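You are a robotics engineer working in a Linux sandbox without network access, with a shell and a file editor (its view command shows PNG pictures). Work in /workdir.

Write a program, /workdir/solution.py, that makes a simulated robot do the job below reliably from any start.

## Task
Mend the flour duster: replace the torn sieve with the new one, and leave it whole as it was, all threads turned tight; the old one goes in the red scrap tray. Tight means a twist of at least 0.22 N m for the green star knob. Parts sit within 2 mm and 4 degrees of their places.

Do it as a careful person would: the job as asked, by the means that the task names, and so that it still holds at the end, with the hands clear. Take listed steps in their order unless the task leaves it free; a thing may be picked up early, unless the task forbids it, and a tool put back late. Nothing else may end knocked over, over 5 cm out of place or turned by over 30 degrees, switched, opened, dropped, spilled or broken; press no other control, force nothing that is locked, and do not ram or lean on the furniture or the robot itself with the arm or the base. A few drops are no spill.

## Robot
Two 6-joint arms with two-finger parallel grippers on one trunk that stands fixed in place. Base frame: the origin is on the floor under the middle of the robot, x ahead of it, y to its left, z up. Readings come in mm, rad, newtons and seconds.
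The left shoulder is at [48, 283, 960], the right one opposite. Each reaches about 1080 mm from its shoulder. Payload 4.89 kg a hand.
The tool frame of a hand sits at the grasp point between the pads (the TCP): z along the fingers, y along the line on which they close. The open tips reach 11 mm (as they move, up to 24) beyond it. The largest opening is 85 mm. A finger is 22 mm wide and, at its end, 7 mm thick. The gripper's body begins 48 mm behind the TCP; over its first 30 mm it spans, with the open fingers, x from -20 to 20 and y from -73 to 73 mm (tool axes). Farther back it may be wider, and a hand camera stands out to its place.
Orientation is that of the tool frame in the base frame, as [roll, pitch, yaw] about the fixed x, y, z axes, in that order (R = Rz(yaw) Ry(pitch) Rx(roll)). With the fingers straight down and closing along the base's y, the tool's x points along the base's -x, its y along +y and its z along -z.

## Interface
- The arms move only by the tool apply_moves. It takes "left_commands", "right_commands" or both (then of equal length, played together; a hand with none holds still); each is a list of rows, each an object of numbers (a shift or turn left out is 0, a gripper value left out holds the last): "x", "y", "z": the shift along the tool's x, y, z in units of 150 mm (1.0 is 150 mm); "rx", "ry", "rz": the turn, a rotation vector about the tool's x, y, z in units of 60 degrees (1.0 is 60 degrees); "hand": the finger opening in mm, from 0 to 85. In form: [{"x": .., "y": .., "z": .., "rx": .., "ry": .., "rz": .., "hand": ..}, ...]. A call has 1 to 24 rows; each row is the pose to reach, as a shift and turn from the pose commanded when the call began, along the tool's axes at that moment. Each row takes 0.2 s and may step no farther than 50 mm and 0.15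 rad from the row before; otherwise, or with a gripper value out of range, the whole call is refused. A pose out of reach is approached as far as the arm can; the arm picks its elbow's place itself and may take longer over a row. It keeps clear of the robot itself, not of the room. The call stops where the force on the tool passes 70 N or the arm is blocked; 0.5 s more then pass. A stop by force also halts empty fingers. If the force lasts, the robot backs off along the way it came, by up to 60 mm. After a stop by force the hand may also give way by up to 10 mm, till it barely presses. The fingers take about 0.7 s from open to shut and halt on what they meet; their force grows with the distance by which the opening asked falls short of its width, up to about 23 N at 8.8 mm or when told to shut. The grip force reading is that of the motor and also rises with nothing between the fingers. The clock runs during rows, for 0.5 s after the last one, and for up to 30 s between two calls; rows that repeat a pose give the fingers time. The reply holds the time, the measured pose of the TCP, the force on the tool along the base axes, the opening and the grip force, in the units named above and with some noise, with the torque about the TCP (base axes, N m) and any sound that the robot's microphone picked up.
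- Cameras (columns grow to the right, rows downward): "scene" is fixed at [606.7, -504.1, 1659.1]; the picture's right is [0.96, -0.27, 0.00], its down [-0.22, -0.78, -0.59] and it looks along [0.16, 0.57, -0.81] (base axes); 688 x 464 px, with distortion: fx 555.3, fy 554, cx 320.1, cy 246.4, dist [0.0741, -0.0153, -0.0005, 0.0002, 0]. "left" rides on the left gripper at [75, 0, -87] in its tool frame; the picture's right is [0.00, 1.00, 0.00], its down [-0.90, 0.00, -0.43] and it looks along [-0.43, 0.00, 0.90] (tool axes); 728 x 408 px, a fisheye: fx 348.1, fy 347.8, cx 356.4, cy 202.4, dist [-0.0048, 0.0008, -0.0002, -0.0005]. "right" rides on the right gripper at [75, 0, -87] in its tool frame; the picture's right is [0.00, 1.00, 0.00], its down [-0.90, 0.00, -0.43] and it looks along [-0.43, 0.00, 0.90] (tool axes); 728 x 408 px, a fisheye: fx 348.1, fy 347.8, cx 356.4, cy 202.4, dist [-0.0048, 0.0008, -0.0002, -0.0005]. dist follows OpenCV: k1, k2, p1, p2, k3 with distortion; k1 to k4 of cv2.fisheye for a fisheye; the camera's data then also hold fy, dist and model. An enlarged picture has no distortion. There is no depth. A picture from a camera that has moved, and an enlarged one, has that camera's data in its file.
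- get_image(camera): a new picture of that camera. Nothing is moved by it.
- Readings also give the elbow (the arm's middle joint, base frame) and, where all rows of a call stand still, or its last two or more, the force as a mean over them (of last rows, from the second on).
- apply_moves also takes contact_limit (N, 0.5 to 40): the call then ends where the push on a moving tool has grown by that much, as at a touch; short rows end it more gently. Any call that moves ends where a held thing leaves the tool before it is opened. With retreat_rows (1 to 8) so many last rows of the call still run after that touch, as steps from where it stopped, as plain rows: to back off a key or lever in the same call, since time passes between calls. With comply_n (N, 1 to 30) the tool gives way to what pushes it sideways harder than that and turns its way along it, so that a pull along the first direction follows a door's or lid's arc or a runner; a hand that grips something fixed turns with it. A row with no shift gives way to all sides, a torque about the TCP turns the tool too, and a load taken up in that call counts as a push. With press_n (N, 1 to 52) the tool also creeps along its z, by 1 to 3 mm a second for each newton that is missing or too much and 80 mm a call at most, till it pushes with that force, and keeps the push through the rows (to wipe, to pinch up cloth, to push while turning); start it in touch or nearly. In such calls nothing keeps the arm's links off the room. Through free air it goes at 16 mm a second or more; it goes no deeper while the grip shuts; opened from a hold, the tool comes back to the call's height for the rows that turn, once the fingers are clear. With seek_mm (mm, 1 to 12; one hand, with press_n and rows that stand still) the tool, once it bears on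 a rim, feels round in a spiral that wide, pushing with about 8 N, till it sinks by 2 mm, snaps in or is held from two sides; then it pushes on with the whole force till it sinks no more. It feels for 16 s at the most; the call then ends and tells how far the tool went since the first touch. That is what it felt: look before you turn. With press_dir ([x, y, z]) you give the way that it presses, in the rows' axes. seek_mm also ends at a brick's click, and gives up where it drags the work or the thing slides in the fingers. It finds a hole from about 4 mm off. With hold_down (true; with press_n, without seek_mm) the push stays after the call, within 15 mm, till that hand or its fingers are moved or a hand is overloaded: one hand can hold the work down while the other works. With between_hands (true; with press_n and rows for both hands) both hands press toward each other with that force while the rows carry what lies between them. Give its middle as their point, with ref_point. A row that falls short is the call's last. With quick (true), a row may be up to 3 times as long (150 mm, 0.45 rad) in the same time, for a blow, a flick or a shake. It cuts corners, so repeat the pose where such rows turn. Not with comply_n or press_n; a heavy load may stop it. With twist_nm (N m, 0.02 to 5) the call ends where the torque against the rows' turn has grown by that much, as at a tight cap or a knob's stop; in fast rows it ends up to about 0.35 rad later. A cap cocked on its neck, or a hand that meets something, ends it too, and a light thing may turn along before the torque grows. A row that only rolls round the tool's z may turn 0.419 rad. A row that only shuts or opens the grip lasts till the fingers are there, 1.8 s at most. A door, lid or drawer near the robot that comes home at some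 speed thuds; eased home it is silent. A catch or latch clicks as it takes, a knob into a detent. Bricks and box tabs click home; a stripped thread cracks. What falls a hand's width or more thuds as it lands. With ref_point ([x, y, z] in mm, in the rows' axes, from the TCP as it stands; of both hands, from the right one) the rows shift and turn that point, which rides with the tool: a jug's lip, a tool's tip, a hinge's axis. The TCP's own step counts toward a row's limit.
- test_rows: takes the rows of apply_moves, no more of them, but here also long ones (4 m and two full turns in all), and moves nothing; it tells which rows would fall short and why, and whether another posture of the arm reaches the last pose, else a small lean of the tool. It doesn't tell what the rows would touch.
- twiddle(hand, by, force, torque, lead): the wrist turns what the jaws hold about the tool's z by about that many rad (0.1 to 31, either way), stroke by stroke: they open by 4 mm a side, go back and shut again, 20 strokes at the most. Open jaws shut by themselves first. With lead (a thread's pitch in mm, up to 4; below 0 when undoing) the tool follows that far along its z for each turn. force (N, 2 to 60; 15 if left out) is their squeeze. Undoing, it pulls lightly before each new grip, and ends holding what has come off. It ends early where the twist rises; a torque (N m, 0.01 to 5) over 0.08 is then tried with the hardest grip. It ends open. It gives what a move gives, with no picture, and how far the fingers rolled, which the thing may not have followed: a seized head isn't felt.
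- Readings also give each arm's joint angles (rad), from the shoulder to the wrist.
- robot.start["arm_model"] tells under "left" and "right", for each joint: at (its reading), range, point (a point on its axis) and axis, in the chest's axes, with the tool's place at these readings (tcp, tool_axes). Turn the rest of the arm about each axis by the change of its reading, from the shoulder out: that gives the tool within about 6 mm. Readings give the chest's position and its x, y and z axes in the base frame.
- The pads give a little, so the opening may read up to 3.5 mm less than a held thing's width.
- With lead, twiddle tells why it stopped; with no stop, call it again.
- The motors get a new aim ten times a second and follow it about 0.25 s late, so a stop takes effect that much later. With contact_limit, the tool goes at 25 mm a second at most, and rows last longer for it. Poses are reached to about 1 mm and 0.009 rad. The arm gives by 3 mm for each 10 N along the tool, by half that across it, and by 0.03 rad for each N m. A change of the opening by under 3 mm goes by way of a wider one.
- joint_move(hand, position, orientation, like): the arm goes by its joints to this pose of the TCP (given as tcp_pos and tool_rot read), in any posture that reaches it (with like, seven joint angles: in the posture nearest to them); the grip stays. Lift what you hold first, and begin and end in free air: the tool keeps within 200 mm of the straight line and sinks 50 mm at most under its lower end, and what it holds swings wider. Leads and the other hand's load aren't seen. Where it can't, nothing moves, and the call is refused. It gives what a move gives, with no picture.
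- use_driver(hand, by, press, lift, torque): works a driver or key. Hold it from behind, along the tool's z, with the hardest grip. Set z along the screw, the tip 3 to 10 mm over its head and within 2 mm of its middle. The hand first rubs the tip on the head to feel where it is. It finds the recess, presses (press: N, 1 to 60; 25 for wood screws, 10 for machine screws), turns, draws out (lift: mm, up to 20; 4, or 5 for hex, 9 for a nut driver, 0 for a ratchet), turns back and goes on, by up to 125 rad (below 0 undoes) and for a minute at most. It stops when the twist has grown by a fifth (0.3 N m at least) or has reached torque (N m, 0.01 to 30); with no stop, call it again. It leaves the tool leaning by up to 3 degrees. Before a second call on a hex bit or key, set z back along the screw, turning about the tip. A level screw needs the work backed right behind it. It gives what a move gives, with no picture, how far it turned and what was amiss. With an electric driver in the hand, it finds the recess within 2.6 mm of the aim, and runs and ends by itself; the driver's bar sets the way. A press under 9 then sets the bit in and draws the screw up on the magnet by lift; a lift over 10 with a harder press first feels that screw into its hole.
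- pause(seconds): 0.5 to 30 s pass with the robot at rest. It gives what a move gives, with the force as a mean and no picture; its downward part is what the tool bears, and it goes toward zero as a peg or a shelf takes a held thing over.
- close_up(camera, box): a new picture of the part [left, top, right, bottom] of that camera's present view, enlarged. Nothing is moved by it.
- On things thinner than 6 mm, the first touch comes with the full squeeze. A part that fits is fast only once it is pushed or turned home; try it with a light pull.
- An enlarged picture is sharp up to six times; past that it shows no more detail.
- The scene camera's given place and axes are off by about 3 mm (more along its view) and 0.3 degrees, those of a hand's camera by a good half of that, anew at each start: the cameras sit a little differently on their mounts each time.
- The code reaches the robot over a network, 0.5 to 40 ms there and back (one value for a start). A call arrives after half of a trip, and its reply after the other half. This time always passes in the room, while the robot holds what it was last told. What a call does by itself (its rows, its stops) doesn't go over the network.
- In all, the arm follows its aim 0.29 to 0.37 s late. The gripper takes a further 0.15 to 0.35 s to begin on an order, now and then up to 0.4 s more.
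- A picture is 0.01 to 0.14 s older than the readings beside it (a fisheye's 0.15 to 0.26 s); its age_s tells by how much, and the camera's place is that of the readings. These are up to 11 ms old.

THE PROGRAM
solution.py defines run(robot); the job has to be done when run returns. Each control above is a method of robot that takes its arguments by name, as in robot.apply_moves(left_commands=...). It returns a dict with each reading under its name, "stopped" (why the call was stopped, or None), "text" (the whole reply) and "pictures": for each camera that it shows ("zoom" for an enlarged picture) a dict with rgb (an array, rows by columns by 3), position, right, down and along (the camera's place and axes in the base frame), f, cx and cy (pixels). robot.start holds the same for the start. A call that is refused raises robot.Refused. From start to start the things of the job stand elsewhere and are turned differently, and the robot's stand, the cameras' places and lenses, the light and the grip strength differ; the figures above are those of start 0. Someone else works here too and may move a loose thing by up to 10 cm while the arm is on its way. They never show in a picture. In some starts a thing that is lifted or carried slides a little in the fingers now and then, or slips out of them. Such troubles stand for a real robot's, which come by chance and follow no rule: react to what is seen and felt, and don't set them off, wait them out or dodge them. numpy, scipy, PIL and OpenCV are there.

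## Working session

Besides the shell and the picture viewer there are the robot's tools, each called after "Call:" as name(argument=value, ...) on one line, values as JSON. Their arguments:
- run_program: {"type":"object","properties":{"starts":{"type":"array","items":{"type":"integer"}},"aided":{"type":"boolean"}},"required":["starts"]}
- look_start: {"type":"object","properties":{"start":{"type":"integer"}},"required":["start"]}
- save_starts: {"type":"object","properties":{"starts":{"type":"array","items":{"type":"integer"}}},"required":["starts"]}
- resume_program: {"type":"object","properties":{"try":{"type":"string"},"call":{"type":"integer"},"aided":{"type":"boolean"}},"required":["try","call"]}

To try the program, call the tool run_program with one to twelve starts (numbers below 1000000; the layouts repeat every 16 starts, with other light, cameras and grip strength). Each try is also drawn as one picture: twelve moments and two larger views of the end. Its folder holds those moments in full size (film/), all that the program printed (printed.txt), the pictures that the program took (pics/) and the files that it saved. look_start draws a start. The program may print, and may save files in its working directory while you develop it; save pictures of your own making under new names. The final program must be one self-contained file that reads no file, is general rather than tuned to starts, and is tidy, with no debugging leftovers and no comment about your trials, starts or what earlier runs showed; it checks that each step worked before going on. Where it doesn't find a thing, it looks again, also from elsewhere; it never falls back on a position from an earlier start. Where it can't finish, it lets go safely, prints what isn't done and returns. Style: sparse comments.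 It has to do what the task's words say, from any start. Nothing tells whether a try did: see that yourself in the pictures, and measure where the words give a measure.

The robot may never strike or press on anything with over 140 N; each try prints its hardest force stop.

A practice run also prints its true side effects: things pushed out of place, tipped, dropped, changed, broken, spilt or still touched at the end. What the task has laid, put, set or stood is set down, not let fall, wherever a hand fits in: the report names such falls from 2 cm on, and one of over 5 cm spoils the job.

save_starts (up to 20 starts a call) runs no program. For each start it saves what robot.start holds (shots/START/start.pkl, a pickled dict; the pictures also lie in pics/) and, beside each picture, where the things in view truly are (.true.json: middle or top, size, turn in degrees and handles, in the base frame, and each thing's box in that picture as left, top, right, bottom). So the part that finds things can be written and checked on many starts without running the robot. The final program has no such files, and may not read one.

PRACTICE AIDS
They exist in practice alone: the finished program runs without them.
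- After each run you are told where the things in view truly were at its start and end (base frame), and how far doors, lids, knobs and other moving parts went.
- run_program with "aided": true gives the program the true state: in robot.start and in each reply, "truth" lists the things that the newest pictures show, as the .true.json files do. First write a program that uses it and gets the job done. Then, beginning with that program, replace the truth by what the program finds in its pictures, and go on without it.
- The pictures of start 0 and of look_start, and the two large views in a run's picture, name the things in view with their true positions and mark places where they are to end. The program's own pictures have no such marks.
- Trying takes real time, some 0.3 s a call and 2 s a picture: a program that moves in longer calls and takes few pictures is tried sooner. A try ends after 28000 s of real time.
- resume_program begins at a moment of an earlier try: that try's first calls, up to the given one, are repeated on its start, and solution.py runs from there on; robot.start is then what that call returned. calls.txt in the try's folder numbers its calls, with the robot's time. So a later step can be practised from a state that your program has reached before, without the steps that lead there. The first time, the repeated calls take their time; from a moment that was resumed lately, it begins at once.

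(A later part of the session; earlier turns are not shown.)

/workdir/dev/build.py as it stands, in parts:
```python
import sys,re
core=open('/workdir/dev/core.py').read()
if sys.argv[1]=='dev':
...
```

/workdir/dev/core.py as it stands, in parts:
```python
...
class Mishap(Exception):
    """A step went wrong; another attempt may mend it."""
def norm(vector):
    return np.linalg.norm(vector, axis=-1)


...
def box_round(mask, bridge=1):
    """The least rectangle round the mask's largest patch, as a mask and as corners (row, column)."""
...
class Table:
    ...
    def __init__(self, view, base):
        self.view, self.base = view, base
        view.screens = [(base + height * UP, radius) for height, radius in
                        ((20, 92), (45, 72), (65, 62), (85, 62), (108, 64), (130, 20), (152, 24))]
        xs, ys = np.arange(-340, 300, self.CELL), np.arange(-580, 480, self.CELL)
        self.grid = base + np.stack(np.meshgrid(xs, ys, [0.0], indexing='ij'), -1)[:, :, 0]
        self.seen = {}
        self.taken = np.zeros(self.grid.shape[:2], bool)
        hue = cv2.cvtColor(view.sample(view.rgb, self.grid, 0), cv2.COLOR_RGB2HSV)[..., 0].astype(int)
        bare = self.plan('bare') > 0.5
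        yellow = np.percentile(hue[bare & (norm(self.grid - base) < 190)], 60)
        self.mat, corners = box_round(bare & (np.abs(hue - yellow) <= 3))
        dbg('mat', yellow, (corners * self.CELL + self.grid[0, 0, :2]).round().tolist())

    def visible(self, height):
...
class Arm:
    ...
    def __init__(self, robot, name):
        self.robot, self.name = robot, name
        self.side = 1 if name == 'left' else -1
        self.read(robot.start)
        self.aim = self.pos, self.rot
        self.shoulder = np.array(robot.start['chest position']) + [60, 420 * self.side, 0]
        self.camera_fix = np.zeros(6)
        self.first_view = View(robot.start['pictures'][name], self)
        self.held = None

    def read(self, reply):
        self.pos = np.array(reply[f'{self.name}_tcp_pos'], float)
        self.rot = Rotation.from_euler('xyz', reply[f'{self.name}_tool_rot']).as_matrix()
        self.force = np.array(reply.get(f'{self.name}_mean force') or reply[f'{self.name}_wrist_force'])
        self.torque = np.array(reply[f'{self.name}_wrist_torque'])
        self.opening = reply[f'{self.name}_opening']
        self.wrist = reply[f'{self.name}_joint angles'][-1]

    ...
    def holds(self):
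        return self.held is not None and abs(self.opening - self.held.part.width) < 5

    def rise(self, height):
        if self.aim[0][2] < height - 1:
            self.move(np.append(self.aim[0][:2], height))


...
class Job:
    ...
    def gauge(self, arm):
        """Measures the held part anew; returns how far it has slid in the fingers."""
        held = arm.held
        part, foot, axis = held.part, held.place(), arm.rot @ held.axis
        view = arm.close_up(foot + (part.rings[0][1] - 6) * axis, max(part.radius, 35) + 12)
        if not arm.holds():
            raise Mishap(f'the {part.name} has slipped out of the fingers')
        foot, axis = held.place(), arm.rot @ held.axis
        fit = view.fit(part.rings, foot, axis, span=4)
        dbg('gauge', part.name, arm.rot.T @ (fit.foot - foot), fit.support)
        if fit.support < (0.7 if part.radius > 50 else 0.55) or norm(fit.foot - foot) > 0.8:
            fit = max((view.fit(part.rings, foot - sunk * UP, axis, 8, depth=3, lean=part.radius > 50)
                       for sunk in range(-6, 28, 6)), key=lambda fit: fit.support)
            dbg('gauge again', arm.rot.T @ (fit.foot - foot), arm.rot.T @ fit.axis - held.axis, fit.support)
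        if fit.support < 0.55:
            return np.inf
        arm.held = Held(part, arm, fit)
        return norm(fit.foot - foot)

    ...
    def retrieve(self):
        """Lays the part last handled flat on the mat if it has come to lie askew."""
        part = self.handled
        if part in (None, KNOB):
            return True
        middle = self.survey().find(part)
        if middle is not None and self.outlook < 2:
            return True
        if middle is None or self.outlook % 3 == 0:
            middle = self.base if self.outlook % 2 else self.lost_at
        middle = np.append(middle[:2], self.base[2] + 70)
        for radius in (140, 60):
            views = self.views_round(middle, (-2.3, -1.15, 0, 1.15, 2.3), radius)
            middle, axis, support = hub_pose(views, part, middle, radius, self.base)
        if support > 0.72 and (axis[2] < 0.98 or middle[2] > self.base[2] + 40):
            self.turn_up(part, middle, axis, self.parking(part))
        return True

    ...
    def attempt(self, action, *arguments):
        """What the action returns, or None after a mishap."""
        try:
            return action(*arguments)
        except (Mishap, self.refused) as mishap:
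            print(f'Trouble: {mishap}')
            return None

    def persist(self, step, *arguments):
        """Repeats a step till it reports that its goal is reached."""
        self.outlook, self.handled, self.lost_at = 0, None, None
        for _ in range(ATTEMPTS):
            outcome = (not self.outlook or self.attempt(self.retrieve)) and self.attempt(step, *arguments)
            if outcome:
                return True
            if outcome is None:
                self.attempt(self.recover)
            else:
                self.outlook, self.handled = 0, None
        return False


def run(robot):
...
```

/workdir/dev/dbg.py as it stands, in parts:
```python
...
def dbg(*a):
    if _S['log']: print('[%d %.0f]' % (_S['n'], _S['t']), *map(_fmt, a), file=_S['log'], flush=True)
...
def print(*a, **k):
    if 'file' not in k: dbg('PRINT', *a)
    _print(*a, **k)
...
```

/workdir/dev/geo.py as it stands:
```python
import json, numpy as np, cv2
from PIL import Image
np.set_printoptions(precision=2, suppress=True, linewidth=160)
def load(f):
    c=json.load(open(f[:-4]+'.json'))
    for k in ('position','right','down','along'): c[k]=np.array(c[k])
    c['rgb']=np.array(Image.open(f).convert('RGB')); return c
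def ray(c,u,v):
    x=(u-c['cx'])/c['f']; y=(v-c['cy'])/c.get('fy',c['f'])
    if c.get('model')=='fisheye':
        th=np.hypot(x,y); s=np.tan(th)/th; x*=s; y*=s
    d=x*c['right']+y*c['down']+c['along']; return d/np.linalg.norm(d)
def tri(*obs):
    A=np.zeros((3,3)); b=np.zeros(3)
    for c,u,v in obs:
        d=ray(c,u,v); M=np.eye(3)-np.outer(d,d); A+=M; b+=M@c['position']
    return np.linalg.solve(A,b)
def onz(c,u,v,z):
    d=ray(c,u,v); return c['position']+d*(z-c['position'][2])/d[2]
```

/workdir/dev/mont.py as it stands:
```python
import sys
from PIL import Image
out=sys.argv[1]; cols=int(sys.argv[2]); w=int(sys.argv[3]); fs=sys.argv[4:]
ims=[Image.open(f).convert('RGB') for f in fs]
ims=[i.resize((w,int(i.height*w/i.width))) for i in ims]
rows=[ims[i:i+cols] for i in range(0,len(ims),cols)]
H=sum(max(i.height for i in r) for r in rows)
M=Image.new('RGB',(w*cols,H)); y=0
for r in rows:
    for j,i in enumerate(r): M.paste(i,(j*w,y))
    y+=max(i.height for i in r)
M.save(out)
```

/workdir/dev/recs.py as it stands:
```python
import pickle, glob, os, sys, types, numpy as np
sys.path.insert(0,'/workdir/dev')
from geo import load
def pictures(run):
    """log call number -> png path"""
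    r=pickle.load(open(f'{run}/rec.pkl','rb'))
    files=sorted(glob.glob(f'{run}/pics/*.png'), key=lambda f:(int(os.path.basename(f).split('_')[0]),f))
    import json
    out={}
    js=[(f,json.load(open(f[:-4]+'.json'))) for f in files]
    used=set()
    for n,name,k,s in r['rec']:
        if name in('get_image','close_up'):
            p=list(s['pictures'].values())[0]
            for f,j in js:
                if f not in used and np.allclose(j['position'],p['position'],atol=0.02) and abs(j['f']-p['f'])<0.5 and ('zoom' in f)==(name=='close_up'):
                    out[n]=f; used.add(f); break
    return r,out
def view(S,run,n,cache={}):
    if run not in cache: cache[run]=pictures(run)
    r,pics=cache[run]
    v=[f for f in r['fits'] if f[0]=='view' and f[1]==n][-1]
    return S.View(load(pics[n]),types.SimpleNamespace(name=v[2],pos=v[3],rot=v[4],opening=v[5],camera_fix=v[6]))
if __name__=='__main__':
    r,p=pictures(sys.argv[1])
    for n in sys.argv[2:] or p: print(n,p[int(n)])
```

View /tmp/m1.png

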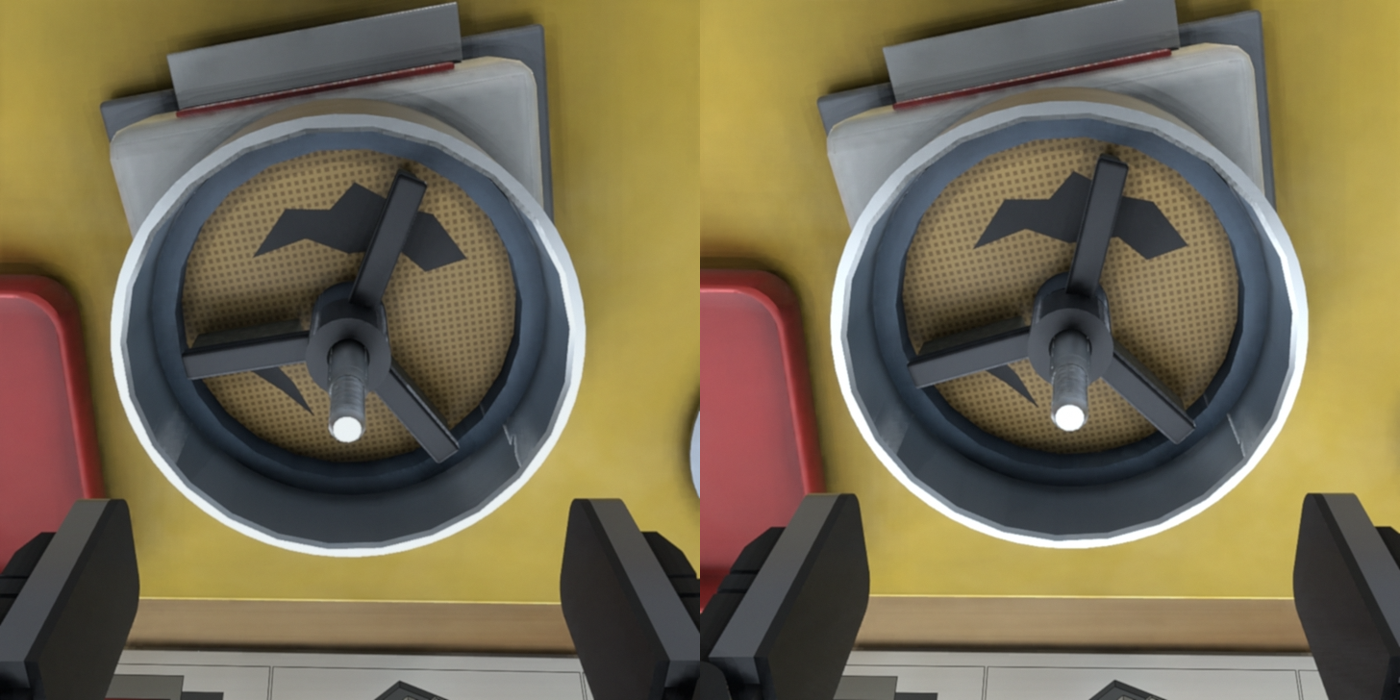

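```bash
cd /workdir; show(){ echo "=== $1"; grep -v " mat " runs/031_start$1/log.txt | awk -F'[][ ]' -v a=$2 -v b=$3 -v t="$4" '$2>=a && $2<=b && ($0 !~ /truth/ || $0 ~ t)' | cut -c1-190; }; grep calibrated runs/031_start17/log.txt; show 17 305 460 "new sieve|green" | head -90; python - <<'E'
import sys,subprocess; sys.path.insert(0,'dev')
import recs
r,p=recs.pictures('runs/031_start17')
z=[k for k in sorted(p) if 310<k<392]
print(z)
subprocess.run(['python','dev/mont.py','/tmp/m1.png','3','520']+[p[k] for k in z if 'zoom' in p[k]][:6])
E
```

```text
[22 31] calibrated [820.99 104.11 749.75   0.32  -0.62  -1.15   2.45  -0.16   0.2 ] 0.108
=== 17
[305 602] sight None [-0.33 -0.08  0.  ] 0.875
[306 603]    >> apply_moves ['heard: thud']
[306 603]       truth new sieve [827.0, 239.0, 768.0] 161.000 1 [758.0, 777.0]
[306 603]       truth green star knob [749.0, 262.0, 766.0] 41.000 46 [737.0, 795.0]
[311 606] PRINT DROP new sieve in 0 -> r 135 z 18 tilt 1
[311 606] PRINT Trouble: injected
[316 612] find new sieve [829.   239.86 749.75] 0.937
[319 614] find new sieve [829.   239.86 749.75] 0.938
[323 621] hover new sieve [826.92 238.11 758.9 ] [-2.08 -1.75  9.15] 0.903
[328 628] grasp new sieve 20.900 [-0.2   0.3   0.36]
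[330 629] in hand [-0.18  0.37  0.  ] [0. 0. 1.] 0.814
[331 630]       truth new sieve [827.0, 239.0, 768.0] 160.000 1 [758.0, 777.0]
[332 631]    >> apply_moves ['stopped in row 3 (left hand): the held thing left the tool; the commanded pose is now the measured one']
[332 631] PRINT Trouble: the left arm stopped: stopped in row 3 (left hand): the held thing left the tool; the commanded pose is now the measured one
[339 640] find new sieve [827.   237.86 749.75] 0.921
[356 663] hub pose [  6.06 134.86  18.26] [ 0.02 -0.01  1.  ] -710.047 [0.   0.   0.92 0.94 0.94 0.95 0.97]
[373 716] hub pose [  5.79 134.4   19.83] [0.07 0.02 1.  ] -707.718 [0.   0.   0.82 0.85 0.87 0.88 0.89]
[376 751] find new sieve [827.   237.86 749.75] 0.901
[380 758] hover new sieve [826.85 238.75 758.94] [-0.15  0.89  9.2 ] 0.908
[385 765] grasp new sieve 21.400 [-0.11 -0.13  0.1 ]
[387 766] in hand [-0.34  0.35  0.  ] [0. 0. 1.] 0.829
[388 767]       truth new sieve [826.0, 240.0, 768.0] 164.000 1 [758.0, 777.0]
[389 768]    >> apply_moves ['stopped in row 3 (left hand): the held thing left the tool; the commanded pose is now the measured one']
[389 768] PRINT Trouble: the left arm stopped: stopped in row 3 (left hand): the held thing left the tool; the commanded pose is now the measured one
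[396 777] find new sieve [829.   239.86 749.75] 0.876
[413 800] hub pose [  4.97 135.78  19.  ] [0.07 0.01 1.  ] -703.701 [0.   0.   0.62 0.72 0.86 0.88 0.9 ]
[431 853] hub pose [  5.44 135.48  19.95] [ 0.03 -0.04  1.  ] -707.585 [0.   0.   0.86 0.86 0.88 0.89 0.9 ]
[434 888] find new sieve [829.   239.86 749.75] 0.882
[438 895] hover new sieve [825.89 239.41 759.01] [-3.11 -0.44  9.26] 0.903
[443 902] grasp new sieve 21.300 [0.13 0.09 0.09]
[445 903] in hand [-0.62  0.43  0.  ] [0. 0. 1.] 0.813
[446 904]       truth new sieve [826.0, 240.0, 798.0] 164.000 1 [789.0, 808.0]
[447 906]       truth new sieve [826.0, 238.0, 928.0] 164.000 1 [918.0, 938.0]
[448 909]       truth new sieve [822.0, 254.0, 928.0] -103.000 0 [919.0, 938.0]
[450 910] sight None [-0.25  0.03  0.  ] 0.883
[451 912]       truth new sieve [822.0, 103.0, 927.0] -103.000 0 [918.0, 937.0]
[452 913]       truth new sieve [822.0, 103.0, 928.0] -103.000 0 [918.0, 937.0]
[453 913] gauge new sieve [ 0.77 -0.26  0.  ] 0.789
[453 913] gauge again [ 0.34 -0.31  0.5 ] [0.01 0.   0.  ] 0.812
[454 915]       truth new sieve [823.0, 103.0, 927.0] -103.000 0 [918.0, 936.0]
[455 916]       truth new sieve [821.0, 105.0, 928.0] -103.000 1 [919.0, 938.0]
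[456 918]       truth new sieve [821.0, 105.0, 904.0] -103.000 1 [894.0, 913.0]
[457 918]       truth new sieve [821.0, 105.0, 904.0] -103.000 0 [895.0, 913.0]
[458 919]       truth new sieve [821.0, 104.0, 904.0] -103.000 0 [895.0, 914.0]
[460 921]       truth new sieve [821.0, 104.0, 904.0] -103.000 0 [895.0, 913.0]
[460 921] start [ -0.07  -0.16 145.27]
[311, 316, 319, 323, 330, 339, 343, 346, 349, 353, 356, 360, 363, 366, 370, 373, 376, 380, 387]
```

View /tmp/m1.png

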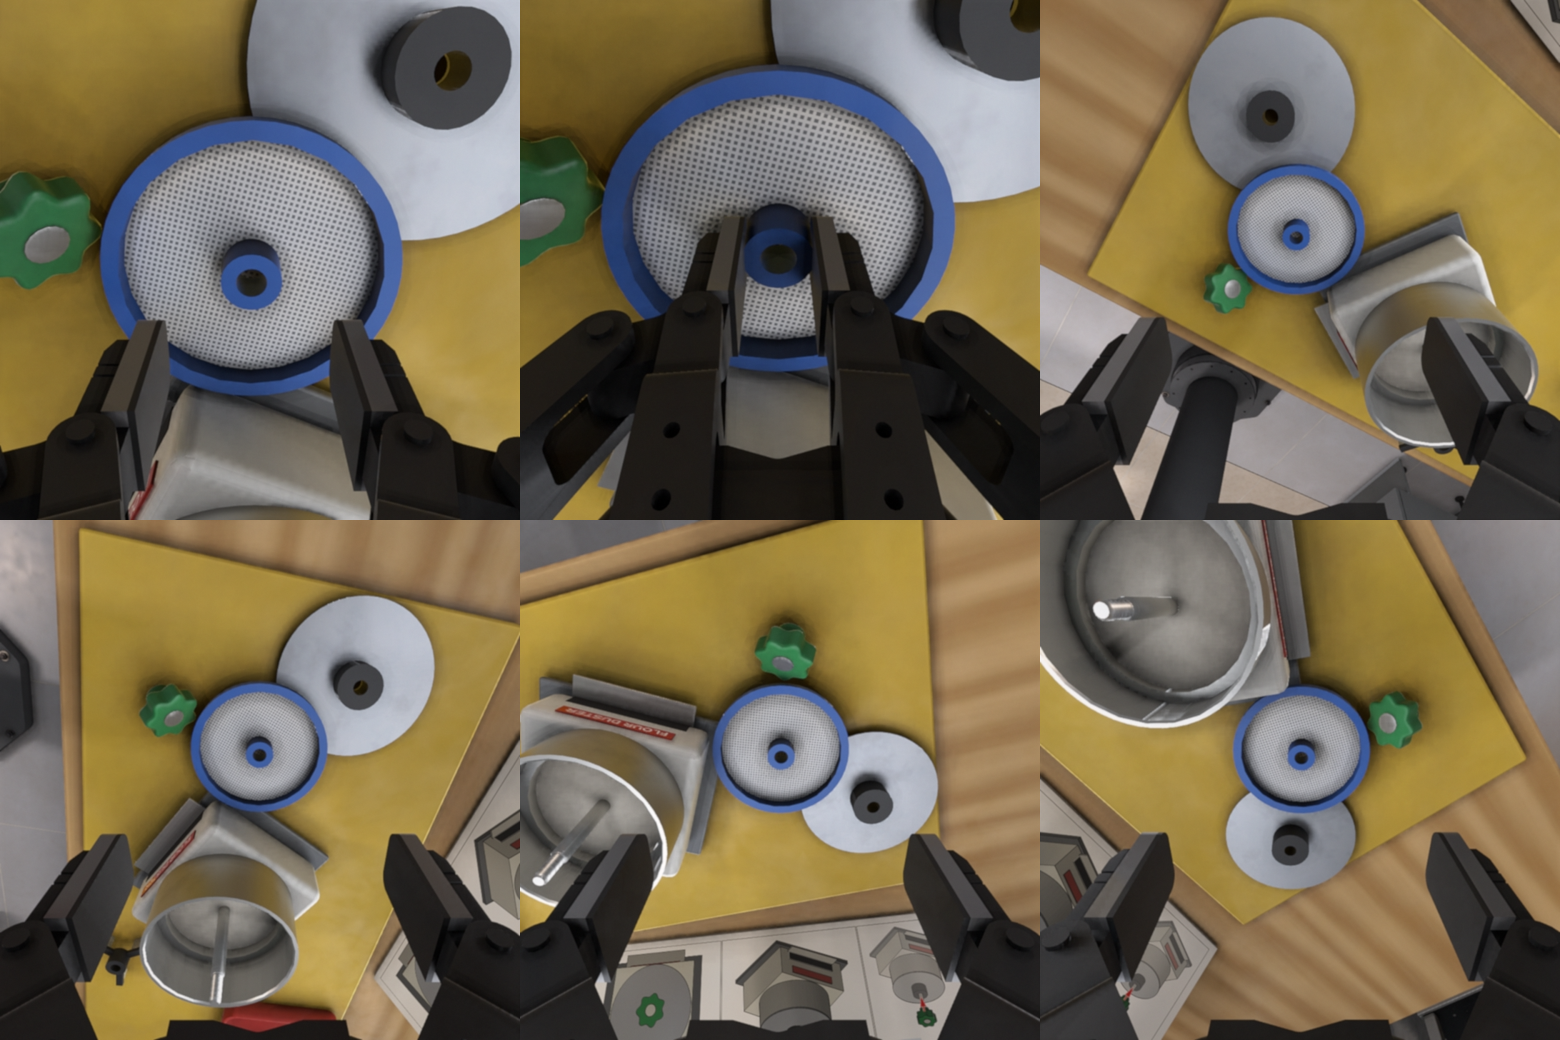

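```bash
cd /workdir; python - <<'E'
p='dev/core.py'; s=open(p).read()
def rep(a,b,n=1):
    global s
    assert s.count(a)==n,(s.count(a),a)
    s=s.replace(a,b)
rep('''                self.aim = self.pos, self.rot
            if stop:
                return stop
''','''                self.aim = self.pos, self.rot
            self.check_hold()
            if stop:
                return stop
''')
rep('''    def rise(self, height):''','''    def check_hold(self):
        if self.held and not self.holds():
            raise Mishap(f'the {self.held.part.name} has slipped out of the fingers')

    def rise(self, height):''')
rep('''        if not arm.holds():
            raise Mishap(f'the {part.name} has slipped out of the fingers')
''','''        arm.check_hold()
''')
rep('''        if middle is not None and self.outlook < 2:
            return True
''','')
rep('''        if middle is None or self.outlook % 3 == 0:
            middle = self.base if self.outlook % 2 else self.lost_at
''','''        if middle is None or self.outlook % 3 == 1:
            middle = self.lost_at if self.outlook % 2 else self.base
''')
rep("if support > 0.72 and (axis[2] < 0.98 or middle[2] > self.base[2] + 40):","if support > 0.72:")
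rep('''            outcome = (not self.outlook or self.attempt(self.retrieve)) and self.attempt(step, *arguments)
''','''            if self.outlook > 1 and not self.attempt(self.retrieve):
                self.attempt(self.recover)
            outcome = self.attempt(step, *arguments)
''')
open(p,'w').write(s)
E
show(){ echo "=== $1"; grep -v " mat " runs/031_start$1/log.txt | awk -F'[][ ]' -v a=$2 -v b=$3 -v t="$4" '$2>=a && $2<=b && ($0 !~ /truth/ || $0 ~ t)' | cut -c1-190; }; grep -h "hub pose\|DROP\|turn up\|Trouble" runs/031_start{17,18,20,23,24,25,27,28,44}/log.txt | grep -v injected | cut -c1-150 | sed -e 's/\[0.   0.  /[/' | head -150
```

```text
[102 185] PRINT DROP cover out 1 -> r 17 z 142 tilt 33
[124 214] hub pose [ 13.16  14.53 146.19] [0.39 0.39 0.83] -681.671 [ 0.71 0.74 0.83 0.9  0.95]
[141 267] hub pose [ 12.91  14.91 146.55] [0.4  0.38 0.84] -683.772 [ 0.69 0.87 0.9  0.95 0.96]
[145 308] turn up cover 0.757 -0.581 [-0.2  -0.45 -0.87] [-1.04  0.89  3.07] 34.700 [-0.85  0.26  2.2 ]
[186 366] PRINT DROP rotor out 2 -> r 31 z 104 tilt 39
[208 394] hub pose [-12.67 -13.11 104.39] [0.3  0.55 0.78] -571.491 [ 0.48 0.58 0.78 0.78 0.82]
[225 447] hub pose [-12.52 -13.05 104.26] [0.3  0.55 0.78] -580.156 [ 0.58 0.78 0.84 0.89 0.93]
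[230 489] turn up rotor 1.067 -0.620 [-0.28 -0.51 -0.81] [ 0.09 -0.38 -0.05] 21.900 [0.31 0.08 0.28]
[311 606] PRINT DROP new sieve in 0 -> r 135 z 18 tilt 1
[332 631] PRINT Trouble: the left arm stopped: stopped in row 3 (left hand): the held thing left the tool; the commanded pose is now the measured one
[356 663] hub pose [  6.06 134.86  18.26] [ 0.02 -0.01  1.  ] -710.047 [ 0.92 0.94 0.94 0.95 0.97]
[373 716] hub pose [  5.79 134.4   19.83] [0.07 0.02 1.  ] -707.718 [ 0.82 0.85 0.87 0.88 0.89]
[389 768] PRINT Trouble: the left arm stopped: stopped in row 3 (left hand): the held thing left the tool; the commanded pose is now the measured one
[413 800] hub pose [  4.97 135.78  19.  ] [0.07 0.01 1.  ] -703.701 [ 0.62 0.72 0.86 0.88 0.9 ]
[431 853] hub pose [  5.44 135.48  19.95] [ 0.03 -0.04  1.  ] -707.585 [ 0.86 0.86 0.88 0.89 0.9 ]
[534 1015] PRINT DROP cover in 3 -> r 231 z 13 tilt 180
[102 176] PRINT DROP cover out 1 -> r 15 z 137 tilt 55
[124 204] hub pose [ -2.15  20.83 140.18] [0.01 0.68 0.73] -411.908 [ 0.24 0.27 0.41 0.48 0.49]
[143 258] hub pose [ -1.66  19.88 140.91] [-0.06  0.81  0.58] -553.040 [ 0.83 0.88 0.88 0.92 0.95]
[147 298] turn up cover 1.643 -0.620 [ 0.04 -0.58 -0.81] [-0.28 -0.32 -0.5 ] 34.000 [-0.53  0.05  0.09]
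[185 352] PRINT DROP rotor out 2 -> r 33 z 107 tilt 35
[208 380] hub pose [ -3.43 -20.42 108.7 ] [-0.08  0.56  0.83] -580.022 [ 0.42 0.67 0.84 0.88 0.88]
[225 433] hub pose [ -3.47 -20.32 109.01] [-0.12  0.55  0.82] -570.379 [ 0.65 0.77 0.78 0.84 0.88]
[229 473] turn up rotor 1.786 -0.602 [ 0.12 -0.55 -0.82] [ 1.58  0.46 -0.19] 22.000 [ 3.3   0.35 -0.28]
[230 474] PRINT Trouble: the rotor is caught
[258 513] hub pose [ -29.1  -302.8    24.41] [-0.02 -0.01  1.  ] -411.412 [ 0.9  0.91 0.95]
[269 542] hub pose [ -28.49 -302.7    23.84] [-0.06 -0.03  1.  ] -408.573 [ 0.88 0.96 0.99]
[297 603] PRINT DROP torn sieve out 1 -> r 15 z 113 tilt 85
[322 637] hub pose [  5.7   -7.97 109.64] [0.21 0.68 0.7 ] -356.116 [ 0.22 0.23 0.24 0.26 0.28]
[340 690] hub pose [ 57.9    5.55 110.77] [-0.74  0.08  0.67] -354.815 [ 0.19 0.22 0.24 0.4  0.41]
[346 729] PRINT Trouble: the torn sieve is not to be seen
[370 760] hub pose [  8.02 -27.23 112.67] [ 0.04 -0.01  1.  ] -392.965 [ 0.24 0.27 0.3  0.35 0.79]
[388 813] hub pose [ 57.26   6.18 115.38] [-0.78  0.05  0.63] -365.145 [ 0.17 0.22 0.24 0.26 0.33]
[394 851] PRINT Trouble: the torn sieve is not to be seen
[417 880] hub pose [  4.73  -8.46 109.03] [0.28 0.69 0.67] -367.273 [ 0.2  0.22 0.25 0.28 0.3 ]
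[434 932] hub pose [ 57.48   7.62 109.77] [-0.61 -0.28  0.74] -357.577 [ 0.22 0.23 0.26 0.32 0.35]
[440 971] PRINT Trouble: the torn sieve is not to be seen
[463 1000] hub pose [ 46.83 -12.08 105.17] [ 0.65 -0.13  0.75] -394.314 [ 0.19 0.22 0.24 0.26 0.31]
[480 1052] hub pose [56.96  7.53 99.83] [-0.64 -0.51  0.57] -367.310 [ 0.23 0.26 0.31 0.35 0.38]
[486 1092] PRINT Trouble: the torn sieve is not to be seen
[509 1120] hub pose [  4.73  -8.24 109.27] [0.28 0.67 0.69] -350.339 [ 0.19 0.24 0.26 0.26 0.29]
[526 1171] hub pose [ 57.75   5.08 111.89] [-0.77  0.16  0.61] -356.327 [ 0.18 0.21 0.25 0.35 0.35]
[532 1210] PRINT Trouble: the torn sieve is not to be seen
[556 1240] hub pose [ 45.87 -12.56 105.63] [ 0.6  -0.19  0.78] -401.370 [ 0.25 0.26 0.28 0.3  0.3 ]
[573 1290] hub pose [49.73  6.42 98.93] [ 0.49 -0.2   0.85] -361.410 [ 0.16 0.23 0.3  0.31 0.38]
[579 1328] PRINT Trouble: the torn sieve is not to be seen
[603 1358] hub pose [  2.6   -6.6  106.48] [-0.26 -0.03  0.97] -356.557 [ 0.16 0.22 0.24 0.26 0.31]
[621 1411] hub pose [ 56.82   4.03 114.58] [-0.71  0.28  0.65] -357.775 [ 0.15 0.19 0.22 0.28 0.37]
[627 1450] PRINT Trouble: the torn sieve is not to be seen
[649 1477] hub pose [  4.75 -16.62 113.02] [ 0.31 -0.9   0.3 ] -387.224 [ 0.16 0.26 0.38 0.44 0.48]
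[667 1529] hub pose [ 57.32   4.65 114.84] [-0.76  0.23  0.61] -365.281 [ 0.16 0.23 0.26 0.28 0.34]
[673 1568] PRINT Trouble: the torn sieve is not to be seen
[105 190] PRINT DROP cover out 2 -> r 45 z 123 tilt 33
[127 219] hub pose [ 16.87  44.63 128.48] [0.19 0.51 0.84] -663.332 [ 0.79 0.86 0.92 0.94 0.96]
[144 272] hub pose [ 17.01  44.39 128.53] [0.19 0.51 0.84] -602.128 [ 0.75 0.83 0.95 0.96 0.97]
[149 315] turn up cover 1.216 -0.572 [-0.19 -0.51 -0.84] [ 0.16 -0.21  0.6 ] 33.400 [0.15 0.   0.07]
[189 374] PRINT DROP rotor out 1 -> r 40 z 111 tilt 85
[212 404] hub pose [ 45.96   9.76 105.26] [0.47 0.09 0.88] -460.810 [ 0.22 0.24 0.28 0.28 0.38]
[229 458] hub pose [-5.05  3.92 77.01] [ 0.46 -0.45  0.77] -423.614 [ 0.3  0.31 0.38 0.45 0.65]
[235 496] PRINT Trouble: the rotor is not to be seen
[257 526] hub pose [ 46.48   8.66 105.08] [0.41 0.17 0.9 ] -449.329 [ 0.21 0.32 0.33 0.34 0.34]
[274 579] hub pose [ 46.77  10.47 103.5 ] [0.41 0.04 0.91] -418.652 [ 0.29 0.31 0.31 0.35 0.42]
[280 618] PRINT Trouble: the rotor is not to be seen
[302 646] hub pose [ 46.44   9.62 105.34] [0.45 0.14 0.88] -462.145 [ 0.26 0.29 0.31 0.34 0.42]
[319 699] hub pose [ 19.98  14.21 147.5 ] [-0.28  0.17  0.95] -415.675 [ 0.26 0.28 0.28 0.35 0.36]
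[326 739] PRINT Trouble: the rotor is not to be seen
[348 768] hub pose [ 46.45   9.12 105.18] [0.38 0.18 0.91] -438.940 [ 0.26 0.32 0.33 0.35 0.37]
[365 822] hub pose [ 12.95  12.26 144.7 ] [-0.32 -0.14  0.94] -426.349 [ 0.25 0.31 0.33 0.35 0.37]
[371 860] PRINT Trouble: the rotor is not to be seen
[393 889] hub pose [ 45.78  10.2  105.95] [0.5  0.08 0.86] -473.946 [ 0.26 0.28 0.29 0.33 0.34]
[410 942] hub pose [ 14.27  11.61 145.2 ] [-0.56  0.06  0.83] -429.800 [ 0.21 0.25 0.35 0.38 0.39]
[416 981] PRINT Trouble: the rotor is not to be seen
[438 1010] hub pose [ 46.64   9.31 105.63] [0.39 0.15 0.91] -438.643 [ 0.25 0.33 0.35 0.38 0.4 ]
[455 1063] hub pose [ 12.9   12.17 144.52] [-0.29 -0.15  0.95] -424.507 [ 0.3  0.33 0.34 0.35 0.37]
[462 1103] PRINT Trouble: the rotor is not to be seen
[484 1132] hub pose [ 45.86   9.86 105.78] [0.47 0.12 0.87] -465.335 [ 0.29 0.3  0.3  0.35 0.41]
[501 1185] hub pose [ 45.91  10.01 107.9 ] [ 0.7  -0.05  0.71] -426.484 [ 0.25 0.3  0.34 0.38 0.47]
[507 1224] PRINT Trouble: the rotor is not to be seen
[530 1253] hub pose [ 46.83   8.46 104.69] [0.38 0.21 0.9 ] -447.346 [ 0.25 0.31 0.34 0.34 0.37]
[547 1304] hub pose [ 51.25   8.85 107.01] [-0.26  0.27  0.93] -418.080 [ 0.33 0.35 0.38 0.4  0.42]
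[553 1342] PRINT Trouble: the rotor is not to be seen
[157 251] PRINT DROP torn sieve out 0 -> r 18 z 143 tilt 35
[180 284] hub pose [-16.31  -3.32 140.74] [ 0.06 -0.47  0.88] -336.212 [ 0.17 0.2  0.22 0.24 0.28]
[198 336] hub pose [  8.09 -16.78 144.52] [ 0.24 -0.52  0.82] -719.299 [ 0.93 0.97 0.99 1.   1.  ]
[203 378] turn up torn sieve -1.140 -0.611 [-0.2   0.51 -0.84] [0.54 0.32 0.25] 22.100 [0.17 0.16 0.03]
[280 476] PRINT DROP new sieve in 0 -> r 122 z 14 tilt 5
[352 563] PRINT DROP rotor in 3 -> r 144 z 15 tilt 0
[365 578] PRINT Trouble: the rotor is not where it was
[388 608] hub pose [-25.1  135.11  23.77] [0.02 0.01 1.  ] -678.966 [ 0.94 0.95 0.96 0.98 0.98]
[408 663] hub pose [-24.84 135.49  24.16] [ 0.01 -0.04  1.  ] -676.712 [ 0.93 0.94 0.96 0.97 0.98]
[465 763] PRINT DROP cover in 2 -> r 178 z 13 tilt 180
[150 254] PRINT DROP torn sieve out 1 -> r 115 z 34 tilt 30
[167 277] PRINT Trouble: the torn sieve is not where it was
[190 312] hub pose [  57.32 -102.98   35.47] [ 0.18 -0.43  0.88] -711.034 [ 0.92 0.92 0.94 0.97 1.  ]
[207 365] hub pose [  57.81 -102.7    35.98] [ 0.18 -0.47  0.86] -712.367 [ 0.93 0.97 0.97 0.99 1.  ]
[213 412] turn up torn sieve -1.201 -0.530 [-0.02  0.4  -0.92] [ 0.09 -1.15 -0.02] 22.400 [ 0.13 -0.23  0.29]
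[288 519] PRINT DROP new sieve in 1 -> r 124 z 14 tilt 5
[355 604] PRINT DROP rotor in 2 -> r 165 z 15 tilt 180
[87 157] PRINT DROP knob out 0 -> r 181 z 13 tilt 180
[119 202] turn up knob -1.416 0.000 [-0. -0. -1.] [ 0.29  0.45 -0.09] 41.900 [-0.01 -0.05  0.07]
[123 215] PRINT Trouble: the left arm stopped: stopped in row 12 (left hand): the held thing left the tool; the commanded pose is now the measured one
[153 258] turn up knob -1.119 0.000 [-0.  0. -1.] [0.92 0.33 0.02] 41.300 [-0.13 -0.08 -0.06]
[182 313] turn up knob 2.581 -0.750 [ 0.58 -0.36 -0.73] [ 0.58  0.33 -0.6 ] 0.000 [-0.02  0.17 -0.11]
[182 313] PRINT Trouble: the fingers missed the knob
[213 363] turn up knob -1.351 0.000 [-0.  0. -1.] [ 0.17  0.01 -0.44] 41.800 [ 0.08  0.12 -0.26]
[217 376] PRINT Trouble: the left arm stopped: stopped in row 12 (left hand): the held thing left the tool; the commanded pose is now the measured one
[249 421] turn up knob -1.336 0.000 [-0.  0. -1.] [-0.76 -0.    0.03] 42.300 [-0.12 -0.11  0.06]
[277 475] turn up knob -3.061 -0.750 [ 0.68  0.05 -0.73] [-0.9   0.26  0.85] 41.700 [-0.01 -0.13  0.07]
[318 539] PRINT DROP cover out 1 -> r 45 z 123 tilt 33
[341 568] hub pose [ 13.32  46.   128.24] [0.17 0.51 0.84] -664.725 [ 0.65 0.81 0.84 0.9  0.96]
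[358 621] hub pose [ 13.31  45.84 128.51] [0.16 0.52 0.84] -646.962 [ 0.76 0.94 0.94 0.97 0.97]
[363 663] turn up cover 1.268 -0.573 [-0.16 -0.52 -0.84] [-0.07 -1.19  0.12] 33.500 [-0.03  0.14  0.01]
[405 724] PRINT DROP rotor out 1 -> r 20 z 98 tilt 36
[427 752] hub pose [ -8.71  19.09 108.46] [ 0.37 -0.44  0.82] -648.117 [ 0.63 0.88 0.88 0.89 0.94]
[444 805] hub pose [ -8.6   19.32 108.81] [ 0.37 -0.46  0.81] -670.058 [ 0.69 0.89 0.91 0.94 0.96]
[449 847] turn up rotor -0.885 -0.620 [-0.24  0.43 -0.87] [-0.03  0.42 -0.39] 21.900 [ 0.22 -0.15 -0.08]
[526 950] PRINT DROP new sieve in 1 -> r 91 z 53 tilt 65
[549 979] hub pose [-19.56 -65.14 105.84] [0.61 0.62 0.49] -382.450 [ 0.17 0.22 0.24 0.27 0.29]
[566 1032] hub pose [  1.08 -91.94  53.92] [ 0.11 -0.89  0.45] -455.980 [ 0.43 0.55 0.72 0.83]
[572 1079] turn up new sieve -1.443 -0.620 [-0.03  0.57 -0.82] [ 0.48  0.06 -0.52] 21.500 [ 0.18 -0.11  0.17]
[676 1219] PRINT Trouble: the left arm stopped: stopped in row 6 (left hand): the held thing left the tool; the commanded pose is now the measured one
[706 1252] PRINT DROP cover in 3 -> r 44 z 123 tilt 33
[728 1280] hub pose [ -5.    47.29 128.92] [-0.1   0.53  0.84] -612.465 [ 0.65 0.7  0.74 0.88 0.88]
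[745 1333] hub pose [ -5.13  47.42 128.6 ] [-0.11  0.53  0.84] -607.382 [ 0.7  0.88 0.88 0.94 0.96]
[750 1374] turn up cover 1.773 -0.573 [ 0.11 -0.53 -0.84] [ 0.3  -0.25 -0.78] 33.300 [ 0.39  0.12 -0.08]
[824 1469] PRINT DROP knob in 3 -> r 43 z 121 tilt 0
[849 1500] turn up knob 1.576 0.000 [-0. -0. -1.] [-0.13 -0.3  -0.14] 41.000 [-0.05 -0.03 -0.12]
[108 185] PRINT DROP cover out 0 -> r 1 z 113 tilt 0
[131 214] hub pose [ -0.3   -0.14 120.03] [-0.01  0.02  1.  ] -595.573 [ 0.46 0.51 0.55 0.6  0.64]
[148 267] hub pose [ -1.05  -0.41 118.72] [0.   0.03 1.  ] -621.684 [ 0.56 0.58 0.65 0.67 0.79]
[156 312] turn up cover 0.372 0.000 [ 0.  0. -1.] [-0.87  0.51 -0.02] 33.700 [ 0.45 -0.35  0.18]
[197 370] PRINT DROP rotor out 0 -> r 10 z 87 tilt 0
[220 399] hub pose [-0.25 -1.29 98.35] [0.1  0.32 0.94] -444.630 [ 0.37 0.38 0.42 0.44 0.46]
[237 452] hub pose [ 0.09 -1.32 96.65] [-0.03  0.12  0.99] -491.935 [ 0.55 0.59 0.65 0.69 0.71]
[314 588] PRINT DROP new sieve in 1 -> r 91 z 52 tilt 63
[336 616] hub pose [  9.52 -65.96  94.97] [0.36 0.04 0.93] -373.383 [ 0.23 0.24 0.27 0.28 0.32]
[353 669] hub pose [ -1.48 -92.37  52.69] [-0.06 -0.81  0.58] -422.608 [ 0.28 0.31 0.35 0.47 0.53]
[359 708] PRINT Trouble: the new sieve is not on its seat
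[380 735] hub pose [ 27.65 -73.16  86.87] [0.13 0.36 0.92] -373.320 [ 0.17 0.22 0.24 0.26 0.28]
[398 789] hub pose [ -1.7  -92.46  53.39] [-0.08 -0.87  0.48] -435.661 [ 0.47 0.79 0.85 0.88]
[407 839] turn up new sieve -1.663 -0.620 [ 0.05  0.58 -0.81] [ 0.44 -1.01  0.18] 22.000 [-0.03 -0.29 -0.06]
[477 936] PRINT DROP rotor in 0 -> r 125 z 15 tilt 0
[543 1014] PRINT DROP cover in 2 -> r 172 z 13 tilt 180
[113 188] PRINT DROP cover out 2 -> r 44 z 122 tilt 33
[135 216] hub pose [  5.24  47.23 128.79] [0.04 0.54 0.84] -642.790 [ 0.84 0.88 0.9  0.93 0.94]
[152 267] hub pose [  5.17  47.3  128.52] [0.05 0.54 0.84] -625.727 [ 0.77 0.9  0.93 0.96 0.96]
[157 310] turn up cover 1.485 -0.577 [-0.01 -0.55 -0.84] [0.04 0.2  0.36] 33.800 [ 0.19 -0.02  0.35]
[199 368] PRINT DROP rotor out 0 -> r 10 z 86 tilt 0
[221 396] hub pose [-0.07  0.73 95.31] [-0.07 -0.05  1.  ] -511.447 [ 0.51 0.52 0.58 0.63 0.66]
[238 449] hub pose [-4.46  4.07 94.88] [ 0.38 -0.36  0.85] -492.061 [ 0.36 0.42 0.43 0.47 0.64]
```

```bash
cd /workdir; show(){ echo "=== $1"; grep -v " mat " runs/031_start$1/log.txt | awk -F'[][ ]' -v a=$2 -v b=$3 -v t="$4" '$2>=a && $2<=b && ($0 !~ /truth/ || $0 ~ t)' | cut -c1-190; }; show 25 165 205 "green"; show 23 350 420 "rotor"; python - <<'E'
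import sys,subprocess; sys.path.insert(0,'dev')
import recs
r,p=recs.pictures('runs/031_start23')
subprocess.run(['python','dev/mont.py','/tmp/m1.png','2','600',p[365]]+[p[k] for k in sorted(p) if k>408 and 'zoom' in p[k]][:1])
E
```

```text
=== 25
[165 281]       truth green star knob [862.0, 484.0, 764.0] 57.000 180 [750.0, 777.0]
[165 281] set down knob [860.5  482.99 750.11] True -5.323 [-0.3  0.1  0.1]
[166 282]       truth green star knob [862.0, 484.0, 763.0] 57.000 180 [750.0, 777.0]
[176 293] knob pose [861.82 484.83 759.24] [ 0.01  0.01 -1.  ] 0.156
[180 308]       truth green star knob [856.0, 487.0, 764.0] 57.000 180 [750.0, 777.0]
[181 312]       truth green star knob [783.0, 517.0, 763.0] 55.000 180 [750.0, 777.0]
[182 313] turn up knob 2.581 -0.750 [ 0.58 -0.36 -0.73] [ 0.58  0.33 -0.6 ] 0.000 [-0.02  0.17 -0.11]
[182 313] PRINT Trouble: the fingers missed the knob
[191 328] sight knob [-0.04 -0.17  0.  ] 1.000
[191 328] inspect knob [-1.99  2.61  0.  ] 0.125
=== 23
[352 563] PRINT DROP rotor in 3 -> r 144 z 15 tilt 0
[352 563] PRINT Trouble: injected
[357 568] find rotor [670.7  276.18 750.45] 0.485
[360 571] find rotor [672.7  276.18 750.45] 0.481
[365 578] hover rotor [685.23 290.88 750.45] [12.53 14.69  0.  ] 0.292
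[365 578] PRINT Trouble: the rotor is not where it was
[371 586] find rotor [704.7  288.18 750.45] 0.526
[388 608] hub pose [-25.1  135.11  23.77] [0.02 0.01 1.  ] -678.966 [0.   0.   0.94 0.95 0.96 0.98 0.98]
[408 663] hub pose [-24.84 135.49  24.16] [ 0.01 -0.04  1.  ] -676.712 [0.   0.   0.93 0.94 0.96 0.97 0.98]
[411 698] find rotor [704.7  288.18 750.45] 0.524
[415 704] hover rotor [706.09 289.47 750.45] [1.39 1.29 0.  ] 0.951
[419 710]       truth brush rotor [711.0, 297.0, 766.0] 60.000 0 [750.0, 781.0]
[419 710] grasp rotor 21.400 [0.05 0.1  0.36]
```

View /tmp/m1.png

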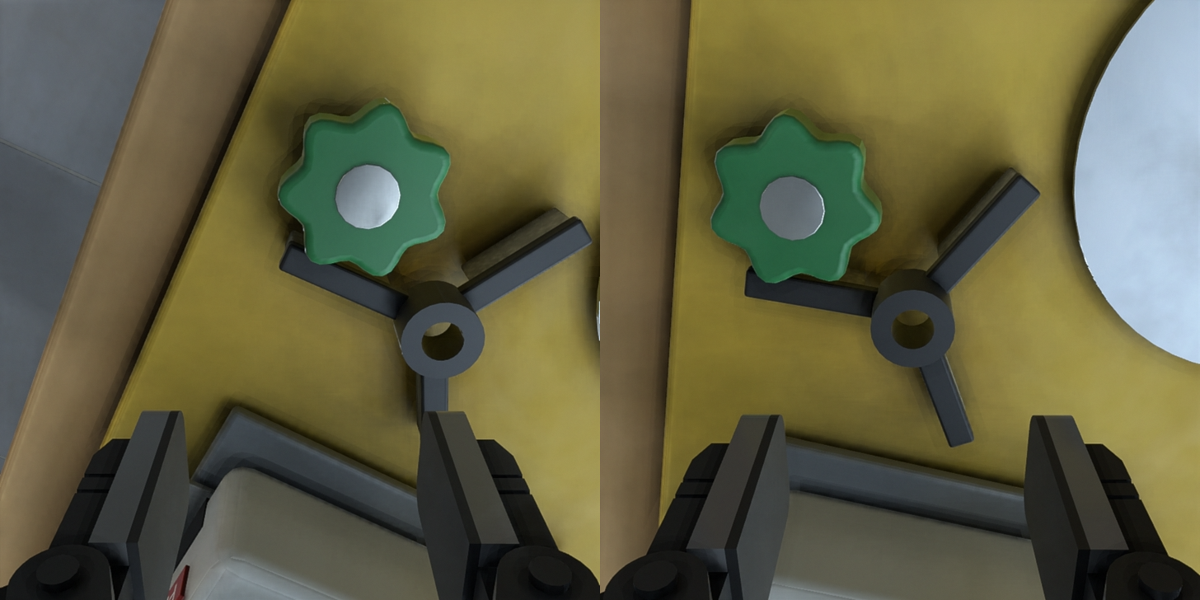

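```bash
cd /workdir; python - <<'E'
p='dev/core.py'; s=open(p).read()
def rep(a,b,n=1):
    global s
    assert s.count(a)==n,(s.count(a),a)
    s=s.replace(a,b)
rep('''        yellow = np.percentile(hue[bare & (norm(self.grid - base) < 190)], 60)
        self.mat, corners = box_round(bare & (np.abs(hue - yellow) <= 3))
        dbg('mat', yellow, (corners * self.CELL + self.grid[0, 0, :2]).round().tolist())
''','''        hues = hue[bare & (norm(self.grid - base) < 190)]
        if not hues.size:
            raise Mishap('the mat is not in view')
        self.mat = box_round(bare & (np.abs(hue - np.percentile(hues, 60)) <= 3))[0]
''')
open(p,'w').write(s)
E
awk 'length>108 && !/^ *dbg\(/ {print FILENAME":"NR": "length": "$0}' dev/core.py; sed -n '/# Fallen parts/,/# The knob.s thread/p' dev/core.py
```

```text
dev/core.py:319: 112:     cost, middle, axis = min((refine(mismatch, *pose[1:], 300) for pose in tries[:4]), key=lambda pose: pose[0])
dev/core.py:394: 110:         return self.view.sample(self.view.colour(colour), self.grid + height * UP, 0.0) * self.visible(height)
dev/core.py:662: 109:         pos, rot = np.array([ahead + forward, max(across + aside, 0), arm.shoulder[2] + 170]), orient(0, 0.2)
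dev/core.py:905: 109:             yaw = wrapped(heading(-arm.rot[:, 0]) + self.rotor_angle - view.rotor_angle(foot), 2 * np.pi / 3)
dev/core.py:978: 112:             tips = middle + (part.grip - 21 + HUB_MIDDLE - part.rings[0][1] + 8 * norm(axis + rot[:, 2])) * axis
dev/core.py:990: 119:         arm.held = Held(part, arm, Fit(middle - (14 if part is KNOB else part.rings[0][1] - HUB_MIDDLE) * up, up, 1.0))
dev/core.py:1047: 113:         if view.sample(view.colour('green'), self.base + 156 * UP + 14 * spokes(UP, 24)[None], 0.0).mean() < 0.5:
dev/core.py:1069: 112:             if arm.pos[2] - height > 1.8 and arm.force[2] > -1.5 and not arm.feel(height + 16, limit=4, step=2):
dev/core.py:1136: 122:         if foot is not None and (np.abs((foot - floor) @ np.column_stack([along, np.cross(UP, along)])) < [42, 20]).all():
    # Fallen parts

    def views_round(self, point, swings, radius):
        """Close-ups of point with the hand turned by each of the swings, as far as the arm reaches."""
        arm, views = self.use(self.left), []
        rise = self.base[2] + POST_TOP + 70 - point[2]
        for swing in swings:
            rot = orient(heading(arm.outward(point)) + swing)
            pos = point + rot @ [0.48 * rise - 33, 0, -rise]
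            if abs(swing) < 1.2 or arm.reaches(pos - 30 * arm.outward(pos)):
                arm.hover(pos, heading(-rot[:, 0]), hand=85)
                views.append(arm.close_up(point, radius))
        return views

    def turn_up(self, part, middle, axis, spot):
        """Lays a fallen part down at spot, turned toward upright as far as the hand can lean."""
        arm, slant = self.left, np.arccos(axis[2])
        yaw, lean = heading(axis), 0.0 if part is KNOB else -min(slant, MOST_LEAN)
        if slant > 2.6 and norm((middle - spot)[:2]) < 40:
            yaw, lean = heading(arm.outward(middle)) + 2.5 * np.sign(middle[1] - self.base[1]), -0.75
        elif not (0.55 if part is KNOB else 0.2) < slant < 2.6:
            yaw, lean = heading(self.base - middle), 0.0
        top = np.append(middle[:2], self.base[2] + POST_TOP + 55 + part.radius)
        arm.hover(top, yaw, hand=part.width + 19)
        above = arm.aim
        rot = above[1] @ turn([0, -lean, 0])
        while not arm.reaches(top + 15 * arm.outward(top), rot[:, 2]):
            rot = turn(0.05 * np.cross(arm.outward(top), UP)) @ rot
            if rot[:, 2] @ arm.outward(top) > np.sin(MOST_LEAN):
                raise Mishap(f'the {part.name} lies out of reach')
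        if part is KNOB:
            tips = middle - (11 if slant < 2.6 else 4.5) * UP + rot @ [11 * (lean < 0), 0, 0]
        else:
            tips = middle + (part.grip - 21 + HUB_MIDDLE - part.rings[0][1] + 8 * norm(axis + rot[:, 2])) * axis
        pos = tips - 21 * rot[:, 2]
        arm.servo(np.append(pos[:2], top[2]), rot, tolerance=1.0)
        if arm.feel(pos[2], step=5) and arm.pos[2] > pos[2] + 4:
            raise Mishap(f'the fingers met something beside the {part.name}')
        arm.fingers(0)
        dbg('turn up', part.name, yaw, lean, rot[:, 2], arm.pos - pos, arm.opening, arm.force)
        if abs(arm.opening - part.width) > 3.5:
            raise Mishap(f'the fingers missed the {part.name}')
        x, _, z = -arm.rot.T @ axis
        lean = np.clip(np.arctan2(x, z), 0, MOST_LEAN)
        up = arm.rot @ orient(0, lean).T @ UP
        arm.held = Held(part, arm, Fit(middle - (14 if part is KNOB else part.rings[0][1] - HUB_MIDDLE) * up, up, 1.0))
        if arm.feel(top[2], limit=12, step=5):
            raise Mishap(f'the {part.name} is caught')
        arm.move(*above)
        rot = arm.leaning(spot, lean)
        arm.move(self.gate(arm, spot, top[2], rot), rot)
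        self.set_down(arm, spot)
        self.clear(arm)

    def stand_knob(self):
        """Finds the knob wherever it has fallen and stands it up on the mat; returns its foot."""
        spot = self.survey().free_spot(KNOB, self.base + PARKING[KNOB], [self.left], 85)
        middle = self.spot_knob(self.base[1])
        for _ in range(7):
            swings = (-0.9, 0.9) if self.outlook % 2 else (0.6, -1.15)
            middle, axis = knob_pose(self.views_round(middle, swings, 75))
            if (axis[2] > 0.95 and middle[2] < self.base[2] + 30 and norm(middle - self.base) > 150
                    and self.left.reaches(middle + 80 * UP)):
                return middle - STAR * UP
            self.turn_up(KNOB, middle, axis, spot)
            middle = spot + STAR * UP
        raise Mishap('the knob does not stay upright')

    def retrieve(self):
        """Lays the part last handled flat on the mat if it has come to lie askew."""
        part = self.handled
        if part in (None, KNOB):
            return True
        middle = self.survey().find(part)
        if middle is None or self.outlook % 3 == 1:
            middle = self.lost_at if self.outlook % 2 else self.base
        middle = np.append(middle[:2], self.base[2] + 70)
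        for radius in (140, 60):
            views = self.views_round(middle, (-2.3, -1.15, 0, 1.15, 2.3), radius)
            middle, axis, support = hub_pose(views, part, middle, radius, self.base)
        if support > 0.72:
            self.turn_up(part, middle, axis, self.parking(part))
        return True

    # The knob's thread
```

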